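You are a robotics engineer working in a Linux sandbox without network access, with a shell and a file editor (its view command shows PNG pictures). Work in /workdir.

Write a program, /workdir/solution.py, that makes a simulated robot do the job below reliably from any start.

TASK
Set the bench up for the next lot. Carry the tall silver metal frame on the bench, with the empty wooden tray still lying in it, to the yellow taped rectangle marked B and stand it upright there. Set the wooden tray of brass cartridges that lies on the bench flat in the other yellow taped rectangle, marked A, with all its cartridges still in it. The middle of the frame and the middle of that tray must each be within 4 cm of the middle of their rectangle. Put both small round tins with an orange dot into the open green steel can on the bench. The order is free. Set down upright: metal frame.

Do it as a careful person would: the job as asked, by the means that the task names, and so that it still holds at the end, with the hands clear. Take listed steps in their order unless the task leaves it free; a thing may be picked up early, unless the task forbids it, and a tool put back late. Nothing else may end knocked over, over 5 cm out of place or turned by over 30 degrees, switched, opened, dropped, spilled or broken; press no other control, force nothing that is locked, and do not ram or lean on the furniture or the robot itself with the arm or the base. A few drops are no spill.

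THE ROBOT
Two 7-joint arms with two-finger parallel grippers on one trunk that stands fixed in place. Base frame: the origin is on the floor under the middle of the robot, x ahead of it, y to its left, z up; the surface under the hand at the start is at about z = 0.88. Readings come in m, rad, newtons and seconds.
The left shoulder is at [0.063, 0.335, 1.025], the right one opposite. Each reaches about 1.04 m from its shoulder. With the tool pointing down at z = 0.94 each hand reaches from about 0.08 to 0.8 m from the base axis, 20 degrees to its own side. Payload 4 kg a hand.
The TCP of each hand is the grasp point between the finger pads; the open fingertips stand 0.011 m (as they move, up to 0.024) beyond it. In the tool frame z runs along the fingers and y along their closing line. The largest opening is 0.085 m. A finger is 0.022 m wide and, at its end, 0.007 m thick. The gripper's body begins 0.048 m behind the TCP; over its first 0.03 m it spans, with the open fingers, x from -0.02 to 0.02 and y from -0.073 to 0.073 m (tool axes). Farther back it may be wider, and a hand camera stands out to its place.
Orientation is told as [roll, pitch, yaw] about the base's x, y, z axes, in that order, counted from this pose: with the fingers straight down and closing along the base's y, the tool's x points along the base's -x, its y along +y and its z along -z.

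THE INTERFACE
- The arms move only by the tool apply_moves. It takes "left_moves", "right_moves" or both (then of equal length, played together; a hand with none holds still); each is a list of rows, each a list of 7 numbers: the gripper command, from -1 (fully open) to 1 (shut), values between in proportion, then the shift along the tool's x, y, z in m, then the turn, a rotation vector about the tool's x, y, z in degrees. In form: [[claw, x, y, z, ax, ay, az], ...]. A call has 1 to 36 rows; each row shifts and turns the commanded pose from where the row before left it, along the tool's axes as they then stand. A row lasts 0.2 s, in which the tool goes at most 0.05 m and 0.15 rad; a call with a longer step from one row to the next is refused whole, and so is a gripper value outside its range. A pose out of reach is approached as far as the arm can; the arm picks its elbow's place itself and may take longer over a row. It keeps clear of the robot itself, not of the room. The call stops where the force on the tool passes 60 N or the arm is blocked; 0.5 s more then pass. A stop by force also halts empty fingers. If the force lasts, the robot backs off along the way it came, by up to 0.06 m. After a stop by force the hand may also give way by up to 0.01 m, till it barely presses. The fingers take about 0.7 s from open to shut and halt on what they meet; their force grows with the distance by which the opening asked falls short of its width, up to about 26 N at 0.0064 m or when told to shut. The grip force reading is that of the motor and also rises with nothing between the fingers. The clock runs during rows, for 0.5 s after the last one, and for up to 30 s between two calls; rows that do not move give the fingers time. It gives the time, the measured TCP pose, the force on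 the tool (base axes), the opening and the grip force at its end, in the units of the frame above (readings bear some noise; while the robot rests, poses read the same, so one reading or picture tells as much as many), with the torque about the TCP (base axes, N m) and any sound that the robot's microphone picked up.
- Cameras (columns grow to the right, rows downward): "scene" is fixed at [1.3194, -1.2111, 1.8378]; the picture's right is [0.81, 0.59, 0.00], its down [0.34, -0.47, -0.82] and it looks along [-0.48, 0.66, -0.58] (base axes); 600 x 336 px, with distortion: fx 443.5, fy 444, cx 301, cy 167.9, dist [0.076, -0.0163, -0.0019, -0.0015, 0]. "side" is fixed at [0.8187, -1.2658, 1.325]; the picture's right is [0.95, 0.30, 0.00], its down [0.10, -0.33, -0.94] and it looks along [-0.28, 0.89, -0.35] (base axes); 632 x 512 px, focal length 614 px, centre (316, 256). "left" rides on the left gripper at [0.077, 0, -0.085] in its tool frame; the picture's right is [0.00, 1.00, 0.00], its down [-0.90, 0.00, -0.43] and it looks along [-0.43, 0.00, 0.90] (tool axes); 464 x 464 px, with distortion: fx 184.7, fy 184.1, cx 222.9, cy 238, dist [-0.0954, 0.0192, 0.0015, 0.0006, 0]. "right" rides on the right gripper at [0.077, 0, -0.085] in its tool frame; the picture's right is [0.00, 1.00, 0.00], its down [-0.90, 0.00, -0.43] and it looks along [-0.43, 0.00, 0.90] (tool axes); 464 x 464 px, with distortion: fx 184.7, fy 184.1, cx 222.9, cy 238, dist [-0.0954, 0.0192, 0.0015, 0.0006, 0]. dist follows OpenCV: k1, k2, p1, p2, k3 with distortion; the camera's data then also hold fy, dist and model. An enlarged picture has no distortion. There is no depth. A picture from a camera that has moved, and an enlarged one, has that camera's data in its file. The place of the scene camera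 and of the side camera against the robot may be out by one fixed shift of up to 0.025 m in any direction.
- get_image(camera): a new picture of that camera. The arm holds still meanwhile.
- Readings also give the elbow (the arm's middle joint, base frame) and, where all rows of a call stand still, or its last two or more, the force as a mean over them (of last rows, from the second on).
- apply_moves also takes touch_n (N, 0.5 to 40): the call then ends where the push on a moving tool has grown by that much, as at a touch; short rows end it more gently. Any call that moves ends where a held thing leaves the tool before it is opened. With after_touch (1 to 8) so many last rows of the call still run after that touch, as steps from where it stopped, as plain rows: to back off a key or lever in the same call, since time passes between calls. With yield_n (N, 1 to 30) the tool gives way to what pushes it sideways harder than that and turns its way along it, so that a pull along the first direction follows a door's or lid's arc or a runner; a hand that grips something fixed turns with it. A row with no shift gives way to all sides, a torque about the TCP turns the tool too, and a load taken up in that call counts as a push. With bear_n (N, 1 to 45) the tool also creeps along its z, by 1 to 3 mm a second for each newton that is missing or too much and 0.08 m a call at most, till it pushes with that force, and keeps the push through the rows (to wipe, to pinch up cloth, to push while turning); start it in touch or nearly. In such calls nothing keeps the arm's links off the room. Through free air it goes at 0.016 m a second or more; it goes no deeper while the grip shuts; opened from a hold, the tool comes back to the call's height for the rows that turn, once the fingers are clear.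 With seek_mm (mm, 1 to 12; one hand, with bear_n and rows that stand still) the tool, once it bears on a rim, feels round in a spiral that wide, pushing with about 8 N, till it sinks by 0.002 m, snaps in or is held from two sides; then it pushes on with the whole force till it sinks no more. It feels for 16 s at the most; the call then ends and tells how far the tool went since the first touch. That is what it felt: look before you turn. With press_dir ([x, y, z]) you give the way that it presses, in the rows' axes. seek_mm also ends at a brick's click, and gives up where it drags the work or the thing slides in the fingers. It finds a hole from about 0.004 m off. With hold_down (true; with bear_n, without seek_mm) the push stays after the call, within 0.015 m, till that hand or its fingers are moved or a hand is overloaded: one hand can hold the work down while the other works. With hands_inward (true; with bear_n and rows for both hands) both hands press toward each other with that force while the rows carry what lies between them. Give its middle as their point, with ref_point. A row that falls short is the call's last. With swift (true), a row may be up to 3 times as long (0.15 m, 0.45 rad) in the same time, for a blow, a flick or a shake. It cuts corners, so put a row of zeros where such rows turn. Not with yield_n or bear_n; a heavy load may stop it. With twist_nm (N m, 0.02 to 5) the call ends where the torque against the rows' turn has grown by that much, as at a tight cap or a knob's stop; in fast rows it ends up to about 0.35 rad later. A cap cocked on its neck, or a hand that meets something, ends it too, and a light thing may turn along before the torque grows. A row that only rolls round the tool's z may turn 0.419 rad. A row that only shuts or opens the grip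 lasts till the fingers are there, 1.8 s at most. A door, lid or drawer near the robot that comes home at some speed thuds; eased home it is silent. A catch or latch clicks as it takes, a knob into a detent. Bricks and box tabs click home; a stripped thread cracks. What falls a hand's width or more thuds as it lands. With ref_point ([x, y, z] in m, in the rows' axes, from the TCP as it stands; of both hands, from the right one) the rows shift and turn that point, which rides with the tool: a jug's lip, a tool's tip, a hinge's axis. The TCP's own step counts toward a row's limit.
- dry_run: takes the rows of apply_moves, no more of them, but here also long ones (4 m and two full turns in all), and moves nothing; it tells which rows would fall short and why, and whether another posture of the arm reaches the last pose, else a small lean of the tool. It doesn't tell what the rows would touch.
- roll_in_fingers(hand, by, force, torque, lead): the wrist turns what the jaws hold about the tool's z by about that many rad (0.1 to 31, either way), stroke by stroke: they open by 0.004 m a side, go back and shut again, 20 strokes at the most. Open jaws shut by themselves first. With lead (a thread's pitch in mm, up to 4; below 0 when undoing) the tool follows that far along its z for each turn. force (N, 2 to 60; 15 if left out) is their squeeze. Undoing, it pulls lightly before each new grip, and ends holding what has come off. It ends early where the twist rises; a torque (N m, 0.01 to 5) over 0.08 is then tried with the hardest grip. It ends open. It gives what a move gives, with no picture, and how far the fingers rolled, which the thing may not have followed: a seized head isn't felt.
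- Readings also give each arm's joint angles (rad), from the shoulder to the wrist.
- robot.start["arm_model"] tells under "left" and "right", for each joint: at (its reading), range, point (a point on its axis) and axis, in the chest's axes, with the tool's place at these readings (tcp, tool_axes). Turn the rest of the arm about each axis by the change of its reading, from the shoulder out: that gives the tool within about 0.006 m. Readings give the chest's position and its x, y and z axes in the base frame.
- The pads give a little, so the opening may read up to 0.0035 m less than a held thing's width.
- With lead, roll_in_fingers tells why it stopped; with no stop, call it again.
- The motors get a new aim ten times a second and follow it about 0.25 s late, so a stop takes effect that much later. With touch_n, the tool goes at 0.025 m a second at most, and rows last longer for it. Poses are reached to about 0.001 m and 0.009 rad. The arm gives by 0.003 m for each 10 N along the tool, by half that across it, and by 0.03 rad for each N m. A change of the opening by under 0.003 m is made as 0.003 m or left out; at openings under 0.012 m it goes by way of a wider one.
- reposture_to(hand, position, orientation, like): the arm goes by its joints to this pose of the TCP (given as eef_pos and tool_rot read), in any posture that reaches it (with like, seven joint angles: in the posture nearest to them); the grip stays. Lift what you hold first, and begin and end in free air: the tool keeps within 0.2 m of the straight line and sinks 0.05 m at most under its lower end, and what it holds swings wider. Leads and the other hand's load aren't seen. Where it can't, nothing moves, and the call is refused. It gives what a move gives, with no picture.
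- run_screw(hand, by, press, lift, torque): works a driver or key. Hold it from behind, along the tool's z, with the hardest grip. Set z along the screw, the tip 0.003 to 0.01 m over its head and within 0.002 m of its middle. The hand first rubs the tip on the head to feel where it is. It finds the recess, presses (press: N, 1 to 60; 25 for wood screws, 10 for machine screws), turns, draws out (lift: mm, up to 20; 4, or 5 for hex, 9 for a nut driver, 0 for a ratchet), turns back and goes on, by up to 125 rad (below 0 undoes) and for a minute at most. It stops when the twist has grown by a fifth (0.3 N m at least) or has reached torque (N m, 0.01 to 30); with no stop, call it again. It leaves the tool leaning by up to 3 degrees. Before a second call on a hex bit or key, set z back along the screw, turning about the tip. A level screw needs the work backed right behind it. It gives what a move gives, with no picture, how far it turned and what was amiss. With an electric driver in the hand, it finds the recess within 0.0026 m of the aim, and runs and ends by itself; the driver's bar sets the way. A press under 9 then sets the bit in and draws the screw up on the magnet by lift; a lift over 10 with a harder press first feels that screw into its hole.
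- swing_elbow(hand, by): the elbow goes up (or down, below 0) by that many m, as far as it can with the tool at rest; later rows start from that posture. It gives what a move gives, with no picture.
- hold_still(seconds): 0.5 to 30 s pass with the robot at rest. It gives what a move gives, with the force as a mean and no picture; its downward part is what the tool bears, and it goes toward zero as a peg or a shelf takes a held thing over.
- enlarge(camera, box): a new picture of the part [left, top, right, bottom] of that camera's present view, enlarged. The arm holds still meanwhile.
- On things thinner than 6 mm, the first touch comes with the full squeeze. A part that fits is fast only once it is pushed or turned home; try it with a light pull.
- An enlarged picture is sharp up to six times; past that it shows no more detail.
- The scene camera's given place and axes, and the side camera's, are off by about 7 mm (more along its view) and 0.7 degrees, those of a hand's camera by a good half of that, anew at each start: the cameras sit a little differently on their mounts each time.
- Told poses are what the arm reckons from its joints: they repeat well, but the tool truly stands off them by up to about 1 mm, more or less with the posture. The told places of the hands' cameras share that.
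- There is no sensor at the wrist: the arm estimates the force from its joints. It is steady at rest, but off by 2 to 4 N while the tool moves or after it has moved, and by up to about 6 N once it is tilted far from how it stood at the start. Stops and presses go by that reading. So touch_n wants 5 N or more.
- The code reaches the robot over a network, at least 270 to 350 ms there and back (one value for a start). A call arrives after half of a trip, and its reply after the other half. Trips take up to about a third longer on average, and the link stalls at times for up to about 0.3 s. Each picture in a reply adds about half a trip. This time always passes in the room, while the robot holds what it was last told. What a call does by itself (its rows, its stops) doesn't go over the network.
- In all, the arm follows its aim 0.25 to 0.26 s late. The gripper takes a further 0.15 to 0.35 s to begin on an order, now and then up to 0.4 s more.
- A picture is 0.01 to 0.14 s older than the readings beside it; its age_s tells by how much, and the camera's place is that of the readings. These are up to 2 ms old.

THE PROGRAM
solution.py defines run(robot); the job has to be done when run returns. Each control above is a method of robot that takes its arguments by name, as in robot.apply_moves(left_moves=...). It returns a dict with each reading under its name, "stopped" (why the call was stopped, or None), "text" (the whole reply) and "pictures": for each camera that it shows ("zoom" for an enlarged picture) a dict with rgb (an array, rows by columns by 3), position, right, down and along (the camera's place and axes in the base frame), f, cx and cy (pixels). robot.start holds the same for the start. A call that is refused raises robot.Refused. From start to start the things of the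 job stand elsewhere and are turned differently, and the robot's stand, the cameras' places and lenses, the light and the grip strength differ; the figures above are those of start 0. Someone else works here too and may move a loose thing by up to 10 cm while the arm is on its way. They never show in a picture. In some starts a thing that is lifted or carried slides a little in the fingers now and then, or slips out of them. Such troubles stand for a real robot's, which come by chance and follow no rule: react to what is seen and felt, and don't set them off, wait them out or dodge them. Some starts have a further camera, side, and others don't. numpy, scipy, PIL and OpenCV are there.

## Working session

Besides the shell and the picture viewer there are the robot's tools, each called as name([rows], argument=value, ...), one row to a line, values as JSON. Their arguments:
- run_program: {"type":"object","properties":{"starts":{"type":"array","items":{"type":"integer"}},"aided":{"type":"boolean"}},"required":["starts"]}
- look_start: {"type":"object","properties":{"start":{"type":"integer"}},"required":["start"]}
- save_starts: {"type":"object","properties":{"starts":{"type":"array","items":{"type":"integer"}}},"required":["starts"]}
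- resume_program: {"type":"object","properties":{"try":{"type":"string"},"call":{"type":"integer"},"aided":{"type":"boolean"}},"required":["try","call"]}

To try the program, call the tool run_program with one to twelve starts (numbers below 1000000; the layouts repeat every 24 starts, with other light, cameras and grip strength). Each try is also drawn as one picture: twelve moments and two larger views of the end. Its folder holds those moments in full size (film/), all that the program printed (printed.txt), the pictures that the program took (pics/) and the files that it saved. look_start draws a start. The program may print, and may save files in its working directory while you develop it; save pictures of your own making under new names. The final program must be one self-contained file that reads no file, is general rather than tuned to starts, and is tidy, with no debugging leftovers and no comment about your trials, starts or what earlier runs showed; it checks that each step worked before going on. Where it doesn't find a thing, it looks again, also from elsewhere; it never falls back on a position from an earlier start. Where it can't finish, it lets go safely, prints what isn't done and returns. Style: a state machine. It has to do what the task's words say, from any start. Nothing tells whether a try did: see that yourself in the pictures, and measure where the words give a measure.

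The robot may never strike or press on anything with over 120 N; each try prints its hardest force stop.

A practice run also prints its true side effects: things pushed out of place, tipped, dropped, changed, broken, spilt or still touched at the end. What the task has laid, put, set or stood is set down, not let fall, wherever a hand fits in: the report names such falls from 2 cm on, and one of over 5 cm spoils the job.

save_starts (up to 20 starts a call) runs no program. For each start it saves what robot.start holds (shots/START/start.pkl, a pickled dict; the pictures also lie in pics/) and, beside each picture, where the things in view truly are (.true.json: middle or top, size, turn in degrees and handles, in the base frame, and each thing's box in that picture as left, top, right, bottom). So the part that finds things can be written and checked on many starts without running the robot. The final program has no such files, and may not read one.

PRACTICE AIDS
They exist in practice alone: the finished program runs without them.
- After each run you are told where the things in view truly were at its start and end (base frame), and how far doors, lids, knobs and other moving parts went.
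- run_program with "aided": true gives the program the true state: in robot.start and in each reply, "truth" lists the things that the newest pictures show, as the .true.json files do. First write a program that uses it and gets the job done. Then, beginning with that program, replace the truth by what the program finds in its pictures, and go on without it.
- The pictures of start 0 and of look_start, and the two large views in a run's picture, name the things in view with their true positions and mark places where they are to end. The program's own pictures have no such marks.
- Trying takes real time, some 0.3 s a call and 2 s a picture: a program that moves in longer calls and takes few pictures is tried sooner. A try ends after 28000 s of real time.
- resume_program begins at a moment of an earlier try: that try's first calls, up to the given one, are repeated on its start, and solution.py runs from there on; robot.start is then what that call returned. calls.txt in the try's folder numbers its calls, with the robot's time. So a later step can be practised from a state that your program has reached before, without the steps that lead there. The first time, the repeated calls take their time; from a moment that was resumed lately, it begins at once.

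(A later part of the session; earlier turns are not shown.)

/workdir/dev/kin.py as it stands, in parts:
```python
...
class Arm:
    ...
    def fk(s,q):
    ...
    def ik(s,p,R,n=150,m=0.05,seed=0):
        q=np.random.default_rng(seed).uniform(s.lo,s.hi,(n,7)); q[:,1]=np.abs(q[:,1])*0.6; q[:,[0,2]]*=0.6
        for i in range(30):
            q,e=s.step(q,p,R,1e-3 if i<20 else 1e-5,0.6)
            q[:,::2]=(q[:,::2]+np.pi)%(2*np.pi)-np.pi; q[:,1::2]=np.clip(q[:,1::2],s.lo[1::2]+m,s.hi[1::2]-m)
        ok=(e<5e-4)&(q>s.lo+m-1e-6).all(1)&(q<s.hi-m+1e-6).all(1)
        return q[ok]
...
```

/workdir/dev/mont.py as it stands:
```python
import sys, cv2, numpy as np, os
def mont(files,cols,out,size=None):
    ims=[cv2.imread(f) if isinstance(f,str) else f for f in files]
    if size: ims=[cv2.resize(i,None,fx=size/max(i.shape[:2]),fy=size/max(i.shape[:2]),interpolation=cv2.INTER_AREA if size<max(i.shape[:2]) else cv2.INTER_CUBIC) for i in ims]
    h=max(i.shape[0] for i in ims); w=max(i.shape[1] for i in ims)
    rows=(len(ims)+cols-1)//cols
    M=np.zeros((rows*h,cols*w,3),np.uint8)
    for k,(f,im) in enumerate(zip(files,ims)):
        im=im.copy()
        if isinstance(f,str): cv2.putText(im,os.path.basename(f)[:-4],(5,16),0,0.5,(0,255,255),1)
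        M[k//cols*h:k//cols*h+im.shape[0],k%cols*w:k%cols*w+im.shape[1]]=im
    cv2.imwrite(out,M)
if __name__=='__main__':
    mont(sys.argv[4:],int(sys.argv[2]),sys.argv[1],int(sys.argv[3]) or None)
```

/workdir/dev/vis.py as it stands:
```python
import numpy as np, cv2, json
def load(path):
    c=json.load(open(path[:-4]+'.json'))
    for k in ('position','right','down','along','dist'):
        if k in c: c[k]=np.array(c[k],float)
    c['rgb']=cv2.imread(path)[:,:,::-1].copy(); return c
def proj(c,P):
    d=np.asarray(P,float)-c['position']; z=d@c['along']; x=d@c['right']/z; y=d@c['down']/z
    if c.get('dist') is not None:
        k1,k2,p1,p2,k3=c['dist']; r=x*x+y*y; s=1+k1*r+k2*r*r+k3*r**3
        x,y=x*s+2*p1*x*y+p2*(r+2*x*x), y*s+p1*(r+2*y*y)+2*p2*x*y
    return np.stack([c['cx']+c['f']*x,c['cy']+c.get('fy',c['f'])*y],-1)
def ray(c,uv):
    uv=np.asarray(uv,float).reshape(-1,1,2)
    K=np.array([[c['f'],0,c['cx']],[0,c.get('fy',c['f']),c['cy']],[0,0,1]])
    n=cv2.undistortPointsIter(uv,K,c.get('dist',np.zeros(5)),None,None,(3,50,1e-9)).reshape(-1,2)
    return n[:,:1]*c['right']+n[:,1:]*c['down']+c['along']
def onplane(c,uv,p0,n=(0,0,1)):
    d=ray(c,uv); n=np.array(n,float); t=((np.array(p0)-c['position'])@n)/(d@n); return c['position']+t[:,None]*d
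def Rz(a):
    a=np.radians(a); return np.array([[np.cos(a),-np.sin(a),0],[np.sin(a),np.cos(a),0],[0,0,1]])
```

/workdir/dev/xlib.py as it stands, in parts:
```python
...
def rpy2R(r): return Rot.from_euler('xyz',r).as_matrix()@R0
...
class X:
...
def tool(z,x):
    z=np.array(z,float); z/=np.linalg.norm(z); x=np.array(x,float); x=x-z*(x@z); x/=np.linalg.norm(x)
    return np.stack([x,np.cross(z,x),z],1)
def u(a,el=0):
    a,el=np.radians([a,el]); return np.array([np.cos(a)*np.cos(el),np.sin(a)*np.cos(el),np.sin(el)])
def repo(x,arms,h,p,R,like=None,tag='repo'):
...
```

```bash
cd /workdir; cut -c1-260 runs/005_start1/printed.txt | grep -v "^left\|^right\|^chest" | sed 's/ el \[.*\] STOP/ /' | head -90; P=runs/005_start1/pics; python3 dev/mont.py v/b.png 4 480 $(ls $P/*right.png $P/*left.png $P/*zoom.png  | grep -v 000_)
```

```text
go t 3.1 left [0.3501, 0.4204, 1.1499] [-0.002, 0.002, -0.002] F [1.4, -1.2, 1.5] M [0.15, 0.28, -0.02] w 0.0852 0.1 q [1.325, -0.314, 1.23, 1.576, 0.295, 1.67, 3.061]  None
go t 5.1 right [0.4, -0.3, 1.1998] [0.002, 0.002, -0.002] F [-0.4, 1.4, -0.2] M [-0.26, -0.03, 0.01] w 0.0852 0.1 q [0.182, 0.079, 0.112, 1.285, -0.01, 1.78, 3.068]  None
want [ 0.114 -0.056 -0.086  1.275 -0.155  1.457  0.304]
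 -0.6]
repo t 14.1 right [0.4502, -0.2, 1.2803] [0.004, 0.485, -2.612] F [0.8, 0.9, -0.6] M [-0.1, -0.05, -0.07] w 0.0852 0.0 q [0.244, -0.058, 0.03, 1.272, -0.14, 1.461, 0.295]  None
go t 17.0 right [0.4873, 0.0237, 1.2556] [0.002, 0.491, -2.616] F [1.3, -1.0, -1.4] M [0.11, 0.06, 0.13] w 0.0852 0.1 q [0.614, 0.281, -0.211, 0.976, 0.192, 1.415, -0.264]  None
go t 19.6 right [0.5152, 0.0421, 1.1917] [0.002, 0.491, -2.616] F [0.6, -1.9, -0.5] M [0.19, -0.09, 0.22] w 0.0852 0.1 q [0.606, 0.332, -0.206, 1.114, 0.201, 1.23, -0.281]  None
still t 21.1 right [0.5152, 0.0421, 1.1917] [0.002, 0.491, -2.616] F [0.6, -1.8, -0.6] M [0.19, -0.09, 0.22] w 0.0852 0.2 q [0.606, 0.332, -0.206, 1.114, 0.201, 1.23, -0.281]  None
grip t 23.1 right [0.5158, 0.041, 1.1921] [0.004, 0.492, -2.616] F [1.0, -4.3, -0.8] M [0.21, -0.23, -0.02] w 0.064 22.2 q [0.606, 0.332, -0.204, 1.114, 0.202, 1.23, -0.283]  None
still t 24.5 right [0.5157, 0.0411, 1.1921] [0.004, 0.492, -2.618] F [0.9, -3.4, -0.3] M [-0.09, 0.01, 0.43] w 0.064 23.2 q [0.607, 0.33, -0.204, 1.115, 0.204, 1.229, -0.283]  None
go t 27.0 right [0.5153, 0.043, 1.2136] [0.005, 0.475, -2.617] F [1.2, -0.3, -26.1] M [-0.01, 0.04, 0.24] w 0.064 22.9 q [0.618, 0.354, -0.204, 1.002, 0.202, 1.333, -0.271]  None
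still t 28.5 right [0.5159, 0.0419, 1.2145] [0.005, 0.475, -2.617] F [1.4, -0.6, -24.8] M [0.0, 0.19, 0.13] w 0.064 22.3 q [0.616, 0.354, -0.204, 0.998, 0.202, 1.335, -0.269]  None
    [('metal fr', [0.519, 0.044, 1.067], 30.0, 2, [0.899, 1.234])]
still t 34.9 right [0.5159, 0.0419, 1.2145] [0.005, 0.475, -2.617] F [1.4, -0.6, -24.8] M [0.0, 0.2, 0.13] w 0.064 22.8 q [0.616, 0.356, -0.204, 0.998, 0.202, 1.337, -0.269]  None
    [('metal fr', [0.519, 0.044, 1.067], 30.0, 2, [0.899, 1.234])]
go t 38.1 right [0.5155, 0.042, 1.2413] [0.005, 0.475, -2.617] F [0.9, 0.6, -26.2] M [-0.09, -0.01, -0.06] w 0.064 22.4 q [0.628, 0.375, -0.202, 0.88, 0.206, 1.435, -0.255]  None
still t 39.6 right [0.5154, 0.0419, 1.2416] [0.005, 0.475, -2.617] F [0.9, 0.6, -25.7] M [-0.1, 0.01, -0.05] w 0.064 22.2 q [0.628, 0.375, -0.202, 0.878, 0.206, 1.435, -0.255]  None
    [('metal fr', [0.52, 0.045, 1.093], 30.0, 2, [0.925, 1.262])]
go t 43.6 right [0.5152, -0.059, 1.2408] [0.002, 0.476, -2.618] F [-1.4, 0.7, -25.0] M [-0.22, -0.23, -0.02] w 0.064 22.6 q [0.407, 0.208, -0.188, 1.112, 0.068, 1.349, -0.056]  None
still t 45.1 right [0.5152, -0.059, 1.241] [0.004, 0.476, -2.618] F [-1.2, 0.7, -25.0] M [-0.21, -0.21, -0.01] w 0.064 22.7 q [0.407, 0.208, -0.188, 1.112, 0.068, 1.351, -0.056]  None
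    [('metal fr', [0.52, -0.055, 1.093], 30.0, 3, [0.924, 1.262])]
go t 48.6 right [0.5151, 0.0413, 1.2406] [0.005, 0.475, -2.616] F [-0.1, -0.7, -25.2] M [0.01, -0.05, -0.04] w 0.064 22.4 q [0.625, 0.374, -0.206, 0.885, 0.208, 1.433, -0.257]  None
still t 50.1 right [0.5145, 0.0419, 1.2411] [0.005, 0.475, -2.616] F [0.0, -0.7, -25.4] M [0.05, -0.16, 0.0] w 0.064 22.9 q [0.627, 0.374, -0.206, 0.881, 0.208, 1.435, -0.258]  None
    [('metal fr', [0.52, 0.045, 1.093], 30.0, 3, [0.924, 1.262])]
go t 54.1 right [0.5138, 0.0409, 1.1977] [0.005, 0.48, -2.616] F [1.5, 0.4, -17.0] M [0.06, -0.02, 0.32] w 0.064 22.8 q [0.609, 0.339, -0.208, 1.08, 0.204, 1.269, -0.281]  None
still t 55.6 right [0.5138, 0.0408, 1.1977] [0.005, 0.48, -2.616] F [1.6, 0.2, -16.6] M [-0.12, -0.08, 0.29] w 0.064 23.3 q [0.609, 0.337, -0.208, 1.08, 0.204, 1.269, -0.281]  None
    [('metal fr', [0.52, 0.045, 1.05], 30.0, 3, [0.88, 1.219])]
grip t 59.1 right [0.5142, 0.0418, 1.1898] [0.003, 0.489, -2.616] F [0.9, -0.1, -0.9] M [-0.02, 0.04, 0.12] w 0.0852 0.1 q [0.607, 0.332, -0.208, 1.119, 0.206, 1.229, -0.286]  None
go t 60.5 right [0.482, 0.0227, 1.2611] [0.003, 0.49, -2.616] F [-0.5, -0.7, -0.1] M [-0.04, -0.02, -0.01] w 0.0852 0.0 q [0.621, 0.276, -0.215, 0.963, 0.197, 1.436, -0.269]  None
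go t 63.9 right [0.5005, -0.299, 1.2505] [-0.002, 0.487, 3.139] F [0.4, -0.3, -1.8] M [-0.07, -0.09, 0.12] w 0.0852 0.0 q [0.183, -0.019, 0.082, 1.339, 0.049, 1.339, -0.101]  None
go t 67.0 right [0.7027, -0.4905, 0.9705] [-0.002, -0.004, 2.147] F [-0.1, -1.1, -1.2] M [0.06, -0.1, -0.03] w 0.0852 0.1 q [-0.18, 0.979, 0.283, 0.536, -0.237, 1.646, -0.672]  None
grip t 69.3 right [0.7027, -0.4902, 0.971] [-0.004, -0.004, 2.147] F [0.0, -0.9, -1.4] M [0.06, -0.09, -0.09] w 0.0304 0.0 q [-0.18, 0.976, 0.283, 0.539, -0.237, 1.644, -0.672]  None
go t 73.0 right [0.7014, -0.4908, 0.9124] [-0.002, -0.004, 2.148] F [-0.5, -0.6, -1.0] M [0.04, -0.13, 0.08] w 0.0304 0.2 q [-0.164, 0.981, 0.276, 0.719, -0.234, 1.464, -0.648]  None
still t 75.0 right [0.7015, -0.4914, 0.9124] [-0.004, -0.004, 2.147] F [-0.5, -0.4, -0.9] M [0.02, -0.13, 0.07] w 0.0304 0.1 q [-0.164, 0.981, 0.276, 0.717, -0.234, 1.464, -0.648]  None
grip t 76.6 right [0.7021, -0.4913, 0.9132] [-0.004, -0.002, 2.147] F [1.2, -0.8, -0.8] M [0.01, -0.19, -0.12] w 0.004 19.3 q [-0.164, 0.981, 0.278, 0.717, -0.234, 1.463, -0.648]  None
still t 78.1 right [0.702, -0.4913, 0.9132] [-0.004, -0.002, 2.147] F [2.3, -1.1, 0.0] M [0.19, -0.06, -0.09] w 0.004 19.9 q [-0.164, 0.981, 0.278, 0.716, -0.234, 1.464, -0.649]  None
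    [('part-fil', [0.642, -0.529, 0.893], -147.0, 0, [0.88, 0.907])]
go t 80.1 right [0.7014, -0.4916, 0.9187] [-0.009, -0.004, 2.147] F [-2.3, -1.0, -10.6] M [0.17, -0.54, -0.08] w 0.0043 20.3 q [-0.168, 0.974, 0.274, 0.714, -0.236, 1.473, -0.648]  None
still t 81.5 right [0.7021, -0.4914, 0.9196] [-0.01, -0.004, 2.148] F [-2.3, -0.8, -10.7] M [0.24, -0.43, -0.06] w 0.0043 19.9 q [-0.169, 0.974, 0.274, 0.709, -0.237, 1.475, -0.646]  None
    [('part-fil', [0.643, -0.529, 0.897], -147.0, 3, [0.88, 0.913])]
go t 84.4 right [0.7021, -0.4911, 0.9314] [-0.005, -0.004, 2.148] F [0.8, -0.6, -9.3] M [0.18, -0.47, 0.08] w 0.0056 22.0 q [-0.169, 0.974, 0.276, 0.672, -0.234, 1.515, -0.653]  None
still t 85.8 right [0.7015, -0.4917, 0.9315] [0.002, -0.003, 2.149] F [-0.3, 0.0, -9.2] M [0.32, -0.33, 0.11] w 0.0056 21.6 q [-0.169, 0.977, 0.278, 0.661, -0.23, 1.525, -0.654]  None
    [('part-fil', [0.643, -0.529, 0.903], -147.0, 7, [0.88, 0.925])]
go t 87.9 right [0.7017, -0.491, 0.9416] [0.0, -0.003, 2.15] F [-0.1, -1.0, -10.5] M [0.24, -0.5, -0.07] w 0.0067 22.8 q [-0.171, 0.976, 0.278, 0.635, -0.23, 1.553, -0.658]  None
still t 89.4 right [0.7014, -0.491, 0.9415] [0.002, -0.003, 2.15] F [-0.7, -0.4, -10.2] M [0.14, -0.57, -0.09] w 0.0067 23.5 q [-0.171, 0.976, 0.278, 0.634, -0.23, 1.555, -0.658]  None
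    [('part-fil', [0.644, -0.528, 0.907], -147.0, 11, [0.88, 0.935])]
go t 91.4 right [0.7019, -0.4917, 0.9517] [0.002, -0.005, 2.148] F [-0.6, -0.9, -9.9] M [0.37, -0.34, -0.14] w 0.0076 23.1 q [-0.175, 0.976, 0.278, 0.6, -0.23, 1.588, -0.661]  None
still t 92.9 right [0.7019, -0.4918, 0.9514] [0.002, -0.004, 2.148] F [0.0, -0.5, -9.5] M [0.25, -0.45, -0.2] w 0.0076 23.0 q [-0.175, 0.977, 0.278, 0.6, -0.23, 1.587, -0.661]  None
    [('part-fil', [0.645, -0.528, 0.912], -147.0, 15, [0.88, 0.944])]
go t 98.2 right [0.7013, -0.4907, 0.9154] [0.009, -0.004, 2.15] F [-1.9, -0.9, -0.3] M [0.44, 0.0, 0.11] w 0.004 20.7 q [-0.162, 0.988, 0.278, 0.695, -0.227, 1.489, -0.654]  None
still t 99.7 right [0.7013, -0.4907, 0.9154] [0.009, -0.004, 2.15] F [-0.9, -1.4, 1.7] M [0.41, -0.04, 0.12] w 0.004 20.3 q [-0.162, 0.99, 0.276, 0.693, -0.227, 1.489, -0.654]  None
    [('part-fil', [0.642, -0.529, 0.893], -147.0, 0, [0.88, 0.907])]
go t 103.0 right [0.7008, -0.3933, 0.9154] [0.011, 0.0, 2.152] F [0.3, -5.4, 1.3] M [0.21, 0.01, 0.23] w 0.004 19.8 q [0.002, 0.93, 0.278, 0.82, -0.216, 1.421, -0.789]  None
still t 104.5 right [0.7009, -0.3932, 0.9153] [0.011, 0.0, 2.152] F [0.0, -5.0, 0.8] M [-0.01, -0.15, 0.22] w 0.004 20.0 q [0.002, 0.93, 0.278, 0.82, -0.216, 1.421, -0.789]  None
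    [('part-fil', [0.642, -0.432, 0.893], -146.0, 0, [0.88, 0.907])]
go t 108.1 right [0.7013, -0.3896, 0.9152] [0.002, 0.002, 2.651] F [-0.1, 0.7, 1.6] M [0.08, -0.23, -0.61] w 0.0089 23.4 q [-0.031, 0.918, 0.173, 0.836, -0.138, 1.396, -0.33]  None
still t 109.6 right [0.7011, -0.3899, 0.9152] [0.002, 0.0, 2.653] F [-0.7, 1.8, 0.6] M [-0.03, -0.36, -0.53] w 0.0089 22.8 q [-0.031, 0.918, 0.173, 0.834, -0.138, 1.398, -0.326]  None
    [('part-fil', [0.655, -0.444, 0.893], -130.0, 0, [0.88, 0.907])]
grip t 113.7 right [0.7011, -0.3905, 0.9147] [-0.009, 0.001, 2.667] F [-0.8, 0.2, -1.6] M [-0.09, -0.13, 0.02] w 0.03 0.0 q [-0.038, 0.913, 0.166, 0.845, -0.141, 1.386, -0.309]  None
go t 115.8 right [0.7016, -0.3899, 0.991] [-0.009, 0.003, 2.667] F [-0.2, -0.3, -1.7] M [-0.04, -0.11, 0.02] w 0.03 0.0 q [-0.051, 0.894, 0.168, 0.639, -0.14, 1.609, -0.325]  None
want [ 0.027  0.264 -0.015  1.529  0.004  1.348 -0.042]

repo t 125.7 left [0.4759, 0.3132, 1.0516] [-0.002, 0.001, 3.142] F [0.7, 0.1, 0.7] M [-0.11, 0.2, 0.09] w 0.0852 0.1 q [0.061, 0.262, 0.03, 1.532, -0.005, 1.346, -0.03]  None
grip t 127.2 left [0.4759, 0.3132, 1.0517] [-0.002, 0.001, 3.142] F [0.7, 0.1, 0.7] M [-0.11, 0.19, 0.08] w 0.0751 0.0 q [0.061, 0.262, 0.03, 1.532, -0.007, 1.346, -0.03]  None
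go t 129.6 left [0.4761, 0.3122, 0.9024] [-0.002, 0.0, 3.14] F [0.0, 0.9, 1.8] M [-0.02, 0.0, 0.12] w 0.0751 0.2 q [0.03, 0.421, -0.016, 1.827, 0.01, 0.894, -0.051]  None
grip t 132.0 left [0.4761, 0.3122, 0.9025] [-0.002, 0.001, 3.142] F [0.0, 1.1, 1.8] M [-0.03, 0.01, 0.12] w 0.0508 22.7 q [0.028, 0.419, -0.016, 1.829, 0.01, 0.892, -0.049]  None
go t 133.1 left [0.4752, 0.3122, 0.933] [-0.002, 0.001, 3.142] F [0.8, 1.1, -1.0] M [-0.05, 0.17, 0.05] w 0.0508 23.0 q [0.028, 0.374, -0.017, 1.784, 0.009, 0.983, -0.049]  None
go t 135.9 left [0.5508, 0.3108, 1.1198] [-0.002, 0.0, 3.142] F [0.1, 0.3, 0.8] M [-0.07, -0.03, 0.06] w 0.0508 22.5 q [0.035, 0.436, -0.003, 1.061, 0.003, 1.644, -0.038]  None
go t 138.4 left [0.7276, 0.3102, 1.111] [0.005, 0.15, 3.14] F [-0.7, -0.8, -1.1] M [0.04, 0.02, 0.03] w 0.0508 22.8 q [0.028, 0.997, 0.037, 0.026, -0.038, 1.97, -0.024]  None
go t 142.2 left [0.7607, 0.3107, 0.9346] [0.0, 0.152, 3.138] F [0.7, -0.3, 1.9] M [0.11, 0.1, 0.08] w 0.0508 22.8 q [0.066, 0.944, 0.122, 0.724, -0.103, 1.325, 0.019]  None
grip t 145.0 left [0.7605, 0.3109, 0.935] [0.0, 0.152, 3.138] F [0.7, -0.4, 1.9] M [0.09, 0.11, 0.08] w 0.0648 0.1 q [0.066, 0.944, 0.122, 0.724, -0.103, 1.326, 0.019]  None
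t: 145.0
go t 147.2 left [0.7589, 0.3101, 1.0585] [0.003, 0.155, -3.138] F [2.0, 3.2, 0.6] M [-0.45, 0.33, -0.05] w 0.0648 0.0 q [0.031, 1.066, 0.124, 0.052, -0.119, 1.869, -0.026]  None
go t 150.7 left [0.551, 0.4007, 1.1201] [0.001, 0.155, -3.138] F [1.5, 0.5, 1.9] M [-0.04, 0.33, 0.05] w 0.0648 0.1 q [-0.073, 0.323, 0.133, 1.243, -0.075, 1.428, 0.199]  None
go t 153.1 left [0.5557, 0.5027, 1.0516] [0.0, -0.004, 3.136] F [-0.4, -0.4, 1.1] M [0.14, -0.08, 0.11] w 0.0648 0.0 q [-0.248, 0.529, 0.166, 1.131, -0.082, 1.491, 0.403]  None
grip t 154.7 left [0.5552, 0.5035, 1.052] [0.0, -0.004, 3.136] F [0.0, -0.6, 0.7] M [0.16, 0.02, 0.12] w 0.0748 0.0 q [-0.25, 0.527, 0.166, 1.131, -0.082, 1.491, 0.405]  None
go t 157.3 left [0.556, 0.5018, 0.9022] [0.0, -0.004, 3.135] F [0.5, 0.5, 1.0] M [0.02, -0.03, 0.16] w 0.0748 0.1 q [-0.25, 0.637, 0.145, 1.44, -0.096, 1.075, 0.419]  None
grip t 159.4 left [0.556, 0.5018, 0.9025] [0.0, -0.004, 3.135] F [0.5, 0.5, 1.0] M [0.02, -0.02, 0.16] w 0.052 22.6 q [-0.25, 0.637, 0.145, 1.438, -0.096, 1.077, 0.419]  None
go t 160.5 left [0.5551, 0.5021, 0.9325] [0.0, -0.004, 3.135] F [0.4, -0.2, 1.0] M [-0.05, 0.21, 0.01] w 0.052 22.9 q [-0.248, 0.602, 0.148, 1.396, -0.089, 1.152, 0.414]  None
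go t 164.0 left [0.5504, 0.3118, 1.1204] [0.0, -0.004, 3.136] F [0.2, 0.4, 2.1] M [-0.1, 0.13, 0.05] w 0.052 22.6 q [0.096, 0.436, 0.11, 1.059, -0.045, 1.651, 0.005]  None
go t 166.5 left [0.7289, 0.3101, 1.1112] [0.004, 0.153, 3.14] F [0.8, 0.7, 0.6] M [-0.11, 0.2, 0.07] w 0.052 22.5 q [0.031, 0.988, 0.113, 0.044, -0.11, 1.957, -0.024]  None
go t 172.2 left [0.7371, 0.3103, 1.1024] [-0.004, 0.162, -3.14] F [0.5, 0.3, 1.3] M [-0.04, 0.11, 0.02] w 0.052 23.0 q [0.035, 1.009, 0.278, 0.019, -0.265, 1.951, -0.026]  None
grip t 174.8 left [0.737, 0.3106, 1.1029] [0.002, 0.162, -3.14] F [0.6, 0.2, 1.8] M [0.0, 0.15, 0.01] w 0.0655 0.0 q [0.031, 1.009, 0.274, 0.021, -0.267, 1.951, -0.024]  None
t: 174.8
heard: thud
go t 176.0 left [0.7375, 0.3103, 1.1029] [0.002, 0.164, -3.14] F [0.2, 0.3, 1.5] M [-0.02, 0.07, 0.04] w 0.0655 0.0 q [0.031, 1.009, 0.274, 0.019, -0.267, 1.95, -0.024]  None
go t 179.4 left [0.551, 0.3992, 1.1193] [0.002, 0.162, -3.142] F [1.4, 0.4, 1.6] M [-0.08, 0.32, 0.06] w 0.0655 0.0 q [0.056, 0.321, 0.321, 1.258, -0.141, 1.421, 0.253]  None
```

View /workdir/v/b.png

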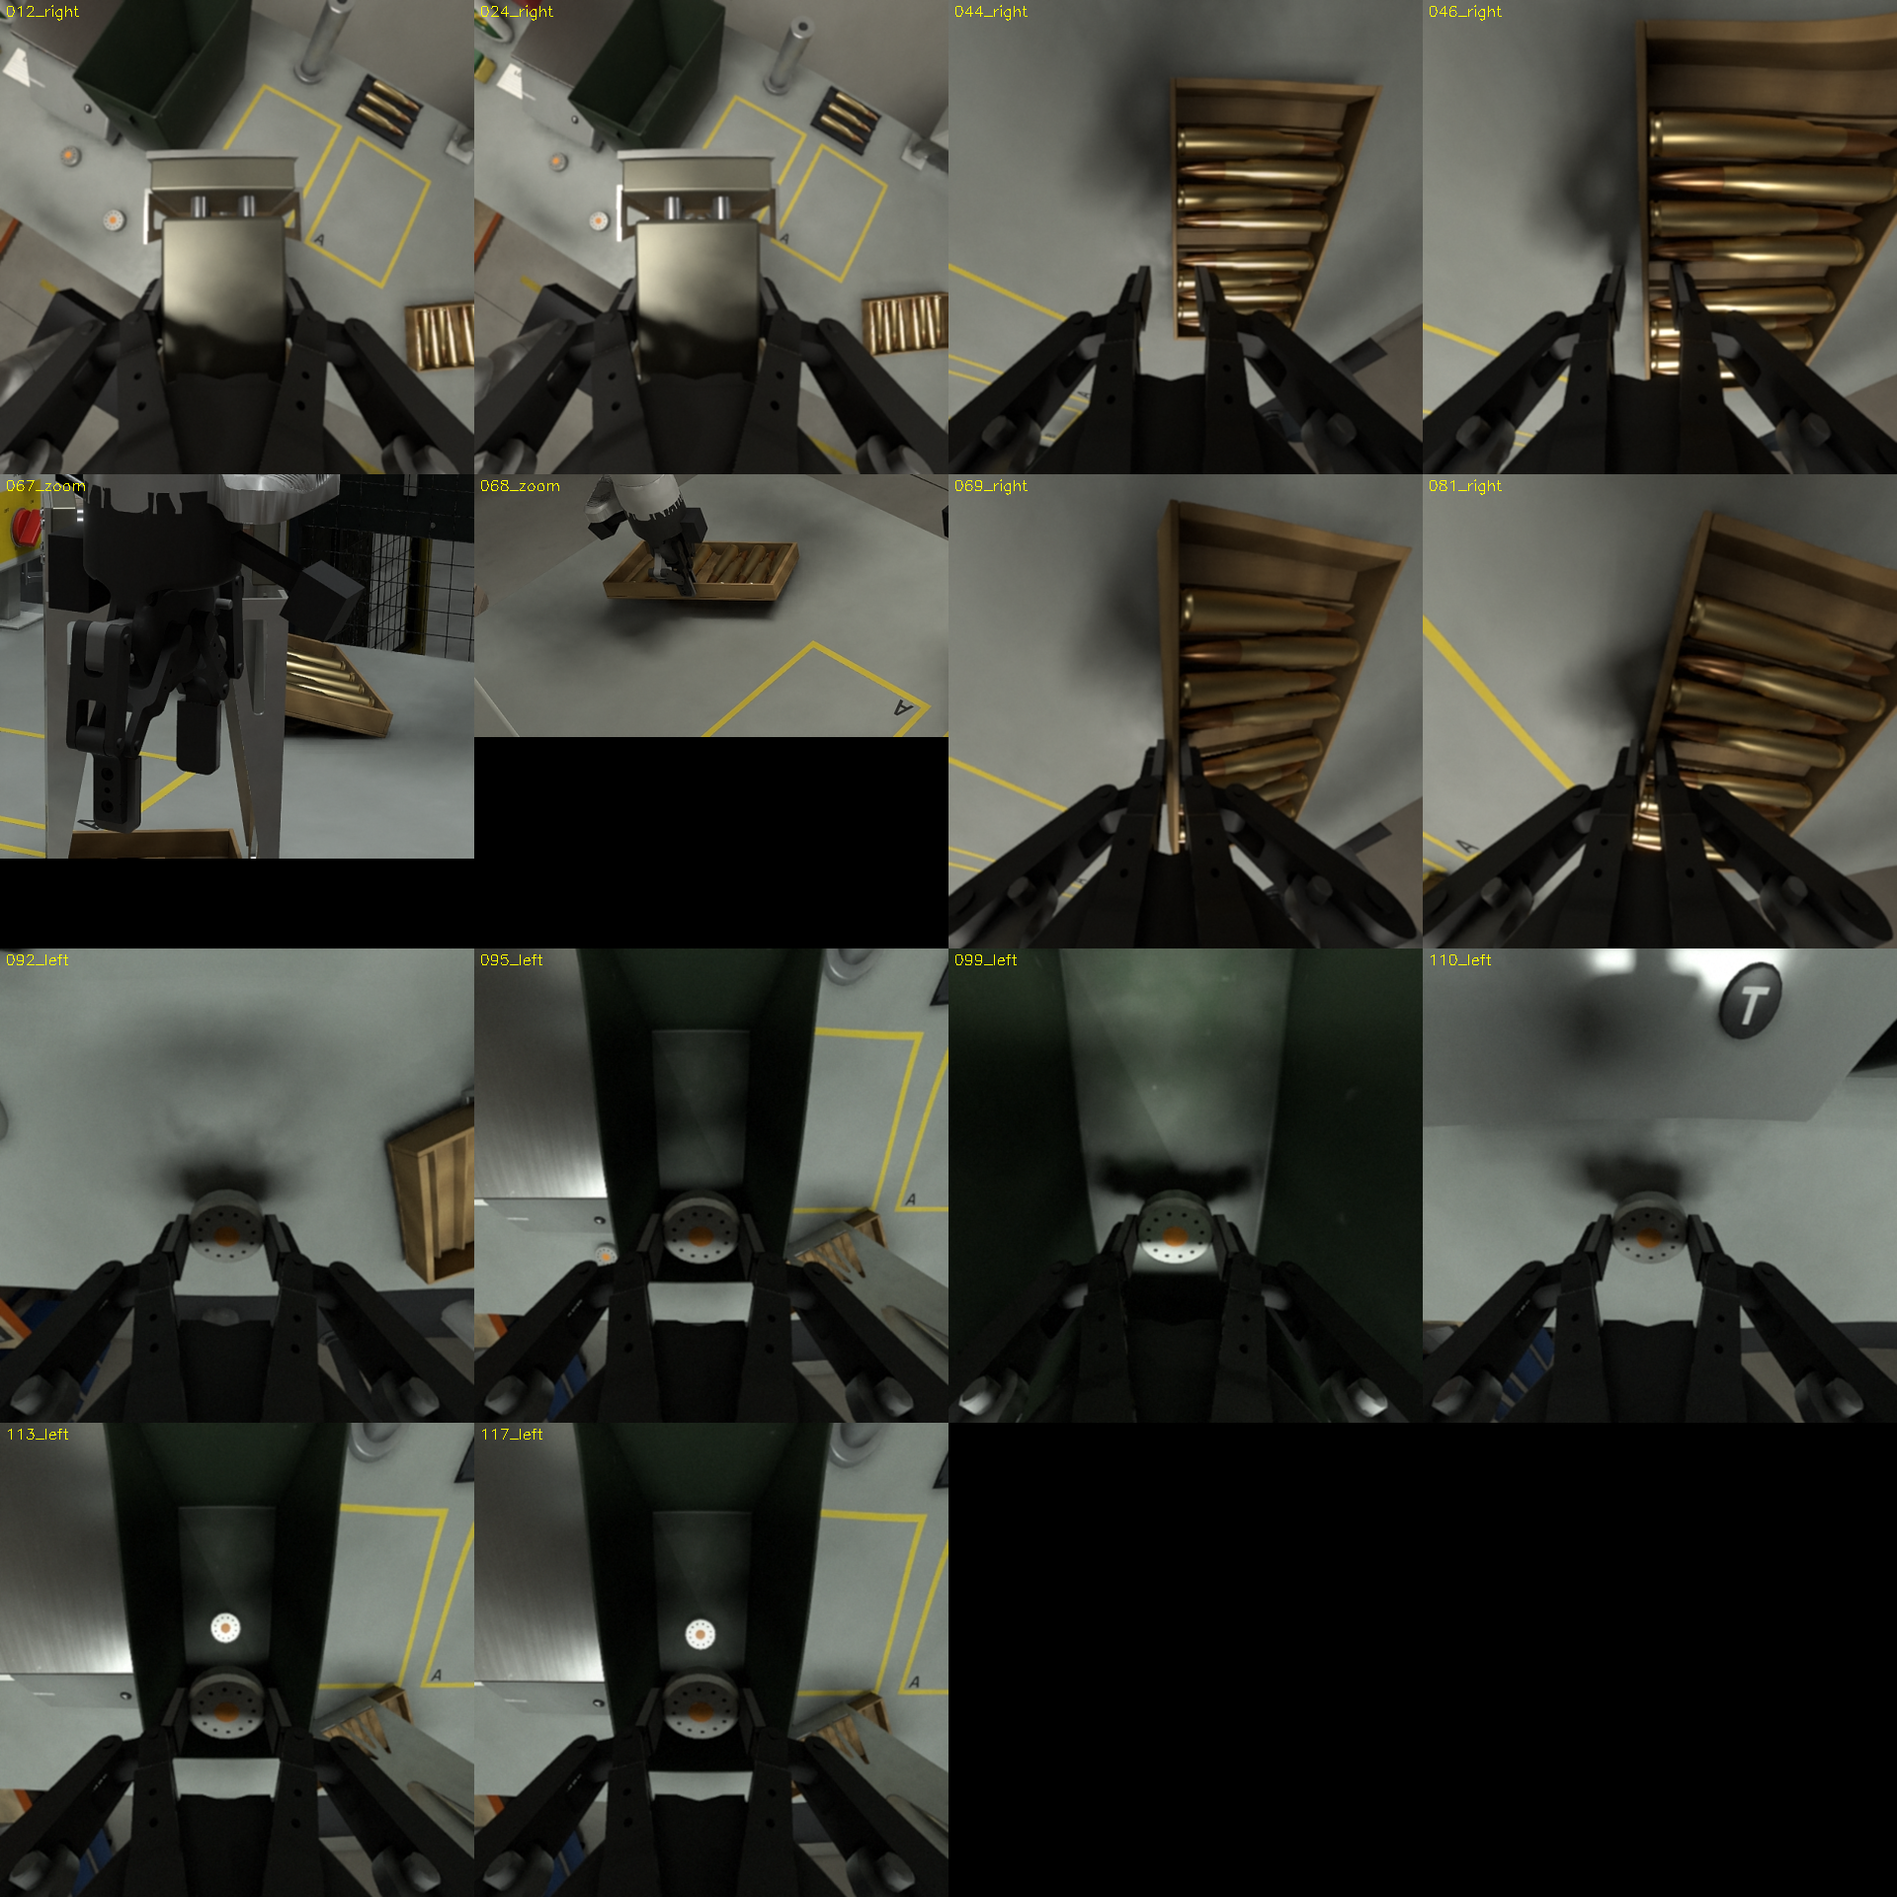

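```bash
cd /workdir; cat > /tmp/b.py <<'E'
import sys; sys.path.insert(0,'dev')
from vis import *; from xlib import *
np.set_printoptions(precision=3,suppress=True,linewidth=200)
S=pickle.load(open('runs/004_start1/shots.pkl','rb'))
def m(i,off,pts,ax,names=None,shift=0):
    c,s=S[i]; p=np.array(s['left_eef_pos']); R=rpy2R(s['left_tool_rot'])
    L=(onplane(c,np.array(pts)-off,p+shift*R[:,ax],R[:,ax])-p)@R
    for a,b in zip(pts,L): print(i,a,b)
m(0,[0,0],[(311,452),(181,308),(196,339),(226,328),(211,295),(209,250),(209,275),(235,228),(240,285),(377,290),(377,335),(352,335),(260,260),(356,255),(260,190),(352,190),(262,130),(352,130),(244,50),(300,100),(285,340),(335,340),(262,305)],1)
m(3,[0,512],[(228,980),(377,977),(120,755),(472,742),(152,865),(445,862),(200,940),(402,930),(195,600),(393,600),(300,822),(250,780),(340,780)],0)
m(4,[632,512],[(934,986),(772,793),(1088,785),(850,880),(1015,875),(902,955),(966,955)],0)
m(5,[1264,512],[(1450,960),(1681,953),(1383,720),(1736,712),(1372,848),(1753,838),(1422,930),(1708,920)],0)
m(6,[0,1024],[(245,1305),(370,1305),(291,1380),(326,1380)],0,shift=0.06)
E
python3 /tmp/b.py
```

```text
0 (311, 452) [0.008 0.    0.032]
0 (181, 308) [ 0.107 -0.    -0.099]
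0 (196, 339) [ 0.097  0.    -0.072]
0 (226, 328) [ 0.073 -0.    -0.081]
0 (211, 295) [ 0.083 -0.    -0.11 ]
0 (209, 250) [ 0.083 -0.    -0.147]
0 (209, 275) [ 0.084 -0.    -0.126]
0 (235, 228) [ 0.062  0.    -0.164]
0 (240, 285) [ 0.06  -0.    -0.117]
0 (377, 290) [-0.047  0.    -0.111]
0 (377, 335) [-0.047  0.    -0.072]
0 (352, 335) [-0.027  0.    -0.073]
0 (260, 260) [ 0.044  0.    -0.138]
0 (356, 255) [-0.031 -0.    -0.14 ]
0 (260, 190) [ 0.042 -0.    -0.195]
0 (352, 190) [-0.028  0.    -0.193]
0 (262, 130) [ 0.039 -0.    -0.241]
0 (352, 130) [-0.029  0.    -0.24 ]
0 (244, 50) [ 0.05  -0.    -0.301]
0 (300, 100) [ 0.01  -0.    -0.264]
0 (285, 340) [ 0.027  0.    -0.07 ]
0 (335, 340) [-0.013 -0.    -0.069]
0 (262, 305) [ 0.044 -0.    -0.1  ]
3 (228, 980) [ 0.    -0.038  0.031]
3 (377, 977) [0.    0.022 0.031]
3 (120, 755) [-0.    -0.076 -0.069]
3 (472, 742) [-0.     0.061 -0.071]
3 (152, 865) [ 0.    -0.066 -0.021]
3 (445, 862) [-0.     0.05  -0.019]
3 (200, 940) [ 0.    -0.048  0.012]
3 (402, 930) [-0.     0.033  0.01 ]
3 (195, 600) [-0.    -0.045 -0.132]
3 (393, 600) [-0.    0.03 -0.13]
3 (300, 822) [-0.    -0.007 -0.038]
3 (250, 780) [-0.    -0.026 -0.057]
3 (340, 780) [-0.     0.009 -0.056]
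4 (934, 986) [-0.    -0.008  0.035]
4 (772, 793) [ 0.    -0.069 -0.052]
4 (1088, 785) [ 0.     0.055 -0.052]
4 (850, 880) [-0.    -0.04  -0.014]
4 (1015, 875) [ 0.     0.026 -0.014]
4 (902, 955) [-0.   -0.02  0.02]
4 (966, 955) [0.    0.005 0.021]
5 (1450, 960) [ 0.    -0.054  0.021]
5 (1681, 953) [-0.     0.039  0.021]
5 (1383, 720) [ 0.    -0.076 -0.083]
5 (1736, 712) [ 0.     0.061 -0.083]
5 (1372, 848) [ 0.    -0.082 -0.029]
5 (1753, 838) [ 0.     0.068 -0.029]
5 (1422, 930) [ 0.    -0.064  0.008]
5 (1708, 920) [0.    0.05  0.007]
6 (245, 1305) [ 0.06   0.053 -0.143]
6 (370, 1305) [ 0.06  -0.039 -0.141]
6 (291, 1380) [ 0.06   0.021 -0.083]
6 (326, 1380) [ 0.06  -0.006 -0.082]
```

```bash
cd /workdir; cat > dev/col.py <<'E'
import numpy as np
def hand_spheres(w):
    tip=0.0235-0.0125*(w/0.085)**2.2
    S=[]
    for s in (-1,1):
        h=w/2
        for x in (-0.005,0.005):
            S+=[(x,s*(h+0.005),tip-0.006,0.007),(x,s*(h+0.006),tip-0.02,0.008)]
        S+=[(0,s*(h+0.012),tip-0.042,0.015)]
        a=np.array([h+0.02,tip-0.052]); b=np.array([0.057,-0.066-0.34*w])
        for t in (0,0.5,1):
            c=a+t*(b-a)
            for x in (-0.007,0.007): S.append((x,s*c[0],c[1],0.013))
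        S+=[(0.06,s*0.03,-0.15,0.019),(0,s*0.022,-0.078,0.024)]
    S+=[(0.06,0,-0.15,0.02),(0.085,0,-0.103,0.021),(0.055,0,-0.118,0.012),(-0.04,0,-0.096,0.02),(-0.04,0,-0.112,0.02)]
    S+=[(0,0,z,0.039) for z in np.arange(-0.11,-0.27,-0.025)]
    return np.array(S)
def arm_spheres(P,ax):
    out=[];r=[]
    for t in np.linspace(0,1,8): out.append(P[:,1]+t*(P[:,3]-P[:,1])); r.append(0.052)
    for t in np.linspace(0.14,0.86,7): out.append(P[:,3]+t*(P[:,5]-P[:,3])); r.append(0.05-0.012*min(1,t/0.6))
    for s in (-1,1):
        out+= [P[:,3]+s*0.028*ax[:,3],P[:,5]+s*0.02*ax[:,5]]; r+=[0.056,0.042]
    return np.stack(out,1),np.array(r)
def spheres(arm,q,w):
    P,ax,R=arm.fk(q); H=hand_spheres(w); A,r=arm_spheres(P,ax)
    return np.concatenate([A,P[:,7:]+np.einsum('nab,kb->nka',R,H[:,:3])],1),np.concatenate([r,H[:,3]])
E
cat > /tmp/b.py <<'E'
import sys; sys.path.insert(0,'dev')
from vis import *; from xlib import *; from kin import *; from col import *; from mont import mont
st=pickle.load(open('shots/1/start.pkl','rb')); L=Arm(st,'left')
S=pickle.load(open('runs/004_start1/shots.pkl','rb'))
ims=[]
items=[(S[i][0],S[i][1]['left_joint angles'],S[i][1]['left_gripper_width']) for i in (0,2,7)]
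P='runs/004_start1/pics/'
items+=[(load(P+'026_side.png'),[2.213, -0.965, 1.489, 2.257, 0.41, -0.38, -0.983],0.085),(load(P+'052_side.png'),[3.002, -0.826, 1.738, 1.972, -0.782, -1.6, -0.391],0.085),(load('runs/003_start1/pics/023_side.png'),[-0.148, 0.49, -0.356, 1.042, 0.295, 0.949, 2.944],0.085)]
for c,q,w in items:
    c=dict(c); c['position']=c['position']+np.array([-0.007,-0.002,0.011])
    C,r=spheres(L,q,w); uv=proj(c,C[0]); z=(C[0]-c['position'])@c['along']
    im=np.clip(c['rgb'][:,:,::-1]*1.4,0,255).astype(np.uint8); m=np.zeros(im.shape[:2],np.uint8)
    for a,rr,zz in zip(uv,r,z): cv2.circle(m,(int(a[0]),int(a[1])),int(round(c['f']*rr/zz)),255,-1)
    cs,_=cv2.findContours(m,cv2.RETR_LIST,cv2.CHAIN_APPROX_NONE); cv2.drawContours(im,cs,-1,(0,0,255),1); ims.append(im)
mont(ims,3,'v/a.png')
E
python3 /tmp/b.py
```

```text
(no output)
```

View /workdir/v/a.png

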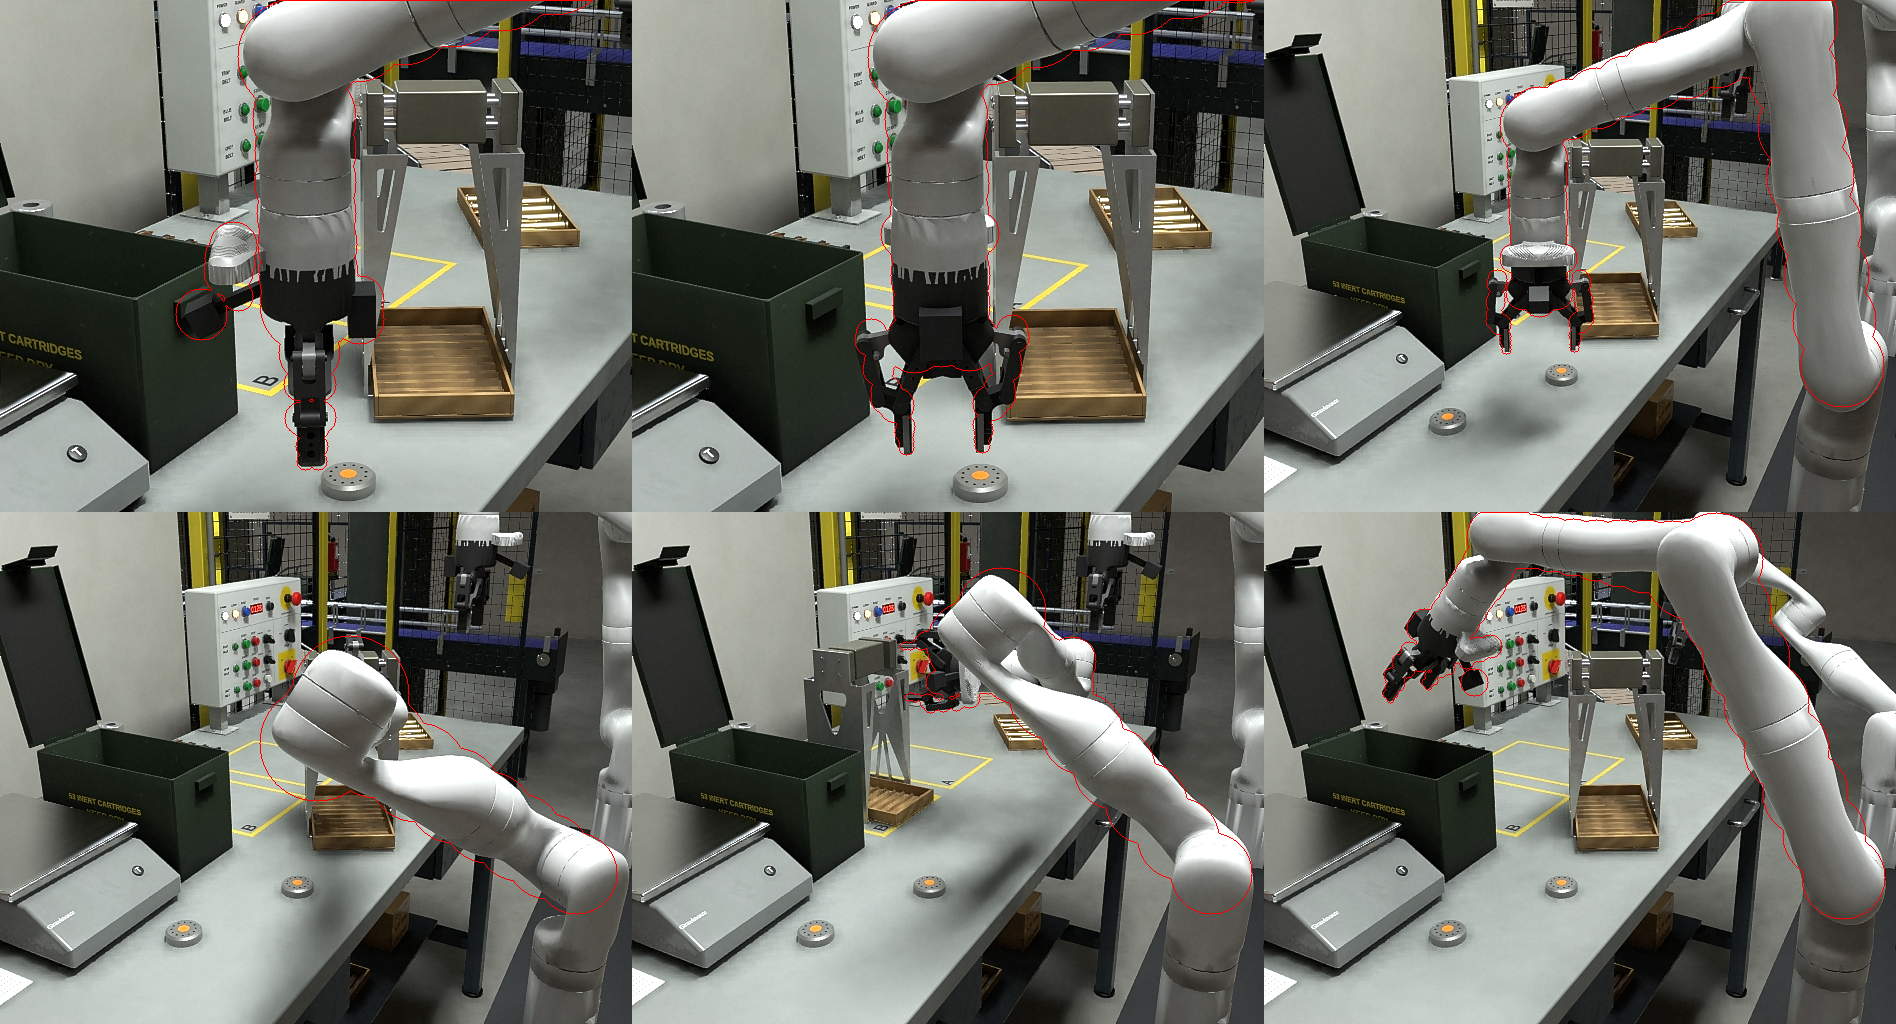

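```bash
cd /workdir; cat > /tmp/c.py <<'E'
import sys; sys.path.insert(0,'dev')
from kin import *; from xlib import *; from col import *
np.set_printoptions(precision=3,suppress=True,linewidth=200)
st=pickle.load(open('shots/1/start.pkl','rb'))
L=Arm(st,'left')
for pitch in (30,35,40,45):
  for cz in (1.5,1.55,1.6,1.65):
    R=tool(u(0,pitch-90),u(0)); p=np.array([0.33,0.27,cz])-R@[0.077,0,-0.085]
    qs=L.ik(p,R)
    if len(qs):
        q=qs[np.argmin(((qs-[0,0,0,1,0,1.3,0])**2).sum(1))]; 
        C,r=spheres(L,np.linspace(L.at,q,30),0.085)
        print(pitch,cz,p,q,(C[:,:,2]-r)[:,20:].min(),(C[:,:,0]+r).max())
for i in range(6):
    st=pickle.load(open(f'shots/{i}/start.pkl','rb'))
    for h in ('left','right'):
        c=st['pictures'][h]; R=rpy2R(st[h+'_tool_rot']); print(i,h,np.round((c['position']-st[h+'_eef_pos'])@R,4),np.round(c['along']@R,4),c['cx'],c['cy'],c['dist'])
E
python3 /tmp/c.py
```

```text
30 1.5 [0.306 0.27  1.388] [-0.01  -0.278 -0.224  1.031  0.052  1.869 -0.194] 1.2408747496797976 0.3903876723938159
35 1.5 [0.316 0.27  1.386] [-0.006 -0.333 -0.211  1.127  0.055  1.742 -0.189] 1.2408747496797976 0.3927160422042036
35 1.55 [0.316 0.27  1.436] [-0.071 -0.225 -0.281  0.834  0.07   1.925 -0.179] 1.2408747496797976 0.3979553479223977
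40 1.5 [0.326 0.27  1.385] [-0.041 -0.389 -0.211  1.22   0.038  1.614 -0.168] 1.2408747496797976 0.39541025058973867
40 1.55 [0.326 0.27  1.435] [-0.041 -0.288 -0.244  0.953  0.072  1.784 -0.177] 1.2408747496797976 0.40023899520336725
45 1.5 [0.336 0.27  1.385] [-0.016 -0.435 -0.199  1.309  0.057  1.487 -0.18 ] 1.2408747496797976 0.3984600353960449
45 1.55 [0.336 0.27  1.435] [-0.014 -0.344 -0.22   1.062  0.084  1.645 -0.183] 1.2408747496797976 0.4030418787920008
45 1.6 [0.336 0.27  1.485] [-0.026 -0.218 -0.289  0.746  0.141  1.84  -0.189] 1.2408747496797976 0.4089760229665139
0 left [ 0.077 -0.001 -0.084] [-0.431  0.     0.902] 222.9 238.0 [-0.095  0.019  0.002  0.001  0.   ]
0 right [ 0.077  0.    -0.085] [-0.431  0.001  0.902] 222.9 238.0 [-0.095  0.019  0.002  0.001  0.   ]
1 left [ 0.077  0.001 -0.084] [-0.43   0.002  0.903] 222.9 238.0 [-0.095  0.019  0.002  0.001  0.   ]
1 right [ 0.076 -0.    -0.085] [-0.431  0.002  0.902] 222.9 238.0 [-0.095  0.019  0.002  0.001  0.   ]
2 left [ 0.077 -0.001 -0.084] [-0.43   0.001  0.903] 222.9 238.0 [-0.095  0.019  0.002  0.001  0.   ]
2 right [ 0.077  0.    -0.085] [-0.429 -0.002  0.903] 222.9 238.0 [-0.095  0.019  0.002  0.001  0.   ]
3 left [ 0.077 -0.001 -0.084] [-0.431  0.     0.902] 222.9 238.0 [-0.095  0.019  0.002  0.001  0.   ]
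3 right [ 0.077  0.    -0.085] [-0.431  0.     0.902] 222.9 238.0 [-0.095  0.019  0.002  0.001  0.   ]
4 left [ 0.077  0.001 -0.085] [-0.431 -0.     0.902] 222.9 238.0 [-0.095  0.019  0.002  0.001  0.   ]
4 right [ 0.076 -0.    -0.085] [-0.431  0.     0.902] 222.9 238.0 [-0.095  0.019  0.002  0.001  0.   ]
5 left [ 0.077  0.    -0.085] [-0.43   0.001  0.903] 222.9 238.0 [-0.095  0.019  0.002  0.001  0.   ]
5 right [ 0.077  0.    -0.085] [-0.431  0.002  0.902] 222.9 238.0 [-0.095  0.019  0.002  0.001  0.   ]
```

```bash
cd /workdir; cat > dev/e4.py <<'E'
def run(robot):
    x=X(robot); arms={h:Arm(robot.start,h) for h in ('left','right')}
    N=[0,-0.2,0,1,0,1.7,0]; D={'start':robot.start,'views':[]}; truth={}
    def keep(o,c):
        D['views'].append((c,o['pictures'][c if c in o['pictures'] else 'zoom'],{k:v for k,v in o.items() if k not in('pictures','truth')}))
        for t in o['truth']: truth[(t['name'],tuple(t.get('centre',t.get('top'))))]=t
    for h,s in (('left',1),('right',-1)):
        R=tool(u(0,-52),u(0)); p=np.array([0.33,0.27*s,1.55])-R@[0.077,0,-0.085]
        repo(x,arms,h,p,R,like=N)
    for c in ('left','right','scene'): keep(robot.get_image(camera=c),c)
    keep(robot.enlarge(camera='left',box=[120,40,340,260]),'left')
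    keep(robot.enlarge(camera='right',box=[20,40,240,260]),'right')
    D['truth']=list(truth.values())
    for t in D['truth']:
        if 'can' in t['name']: print({k:t[k] for k in t if k in('name','centre','top','size','yaw','pivot','now','foot_top_z')})
    pickle.dump(D,open('data.pkl','wb'))
E
cat dev/xlib.py dev/kin.py dev/e4.py > solution.py
```

```text
(no output)
```

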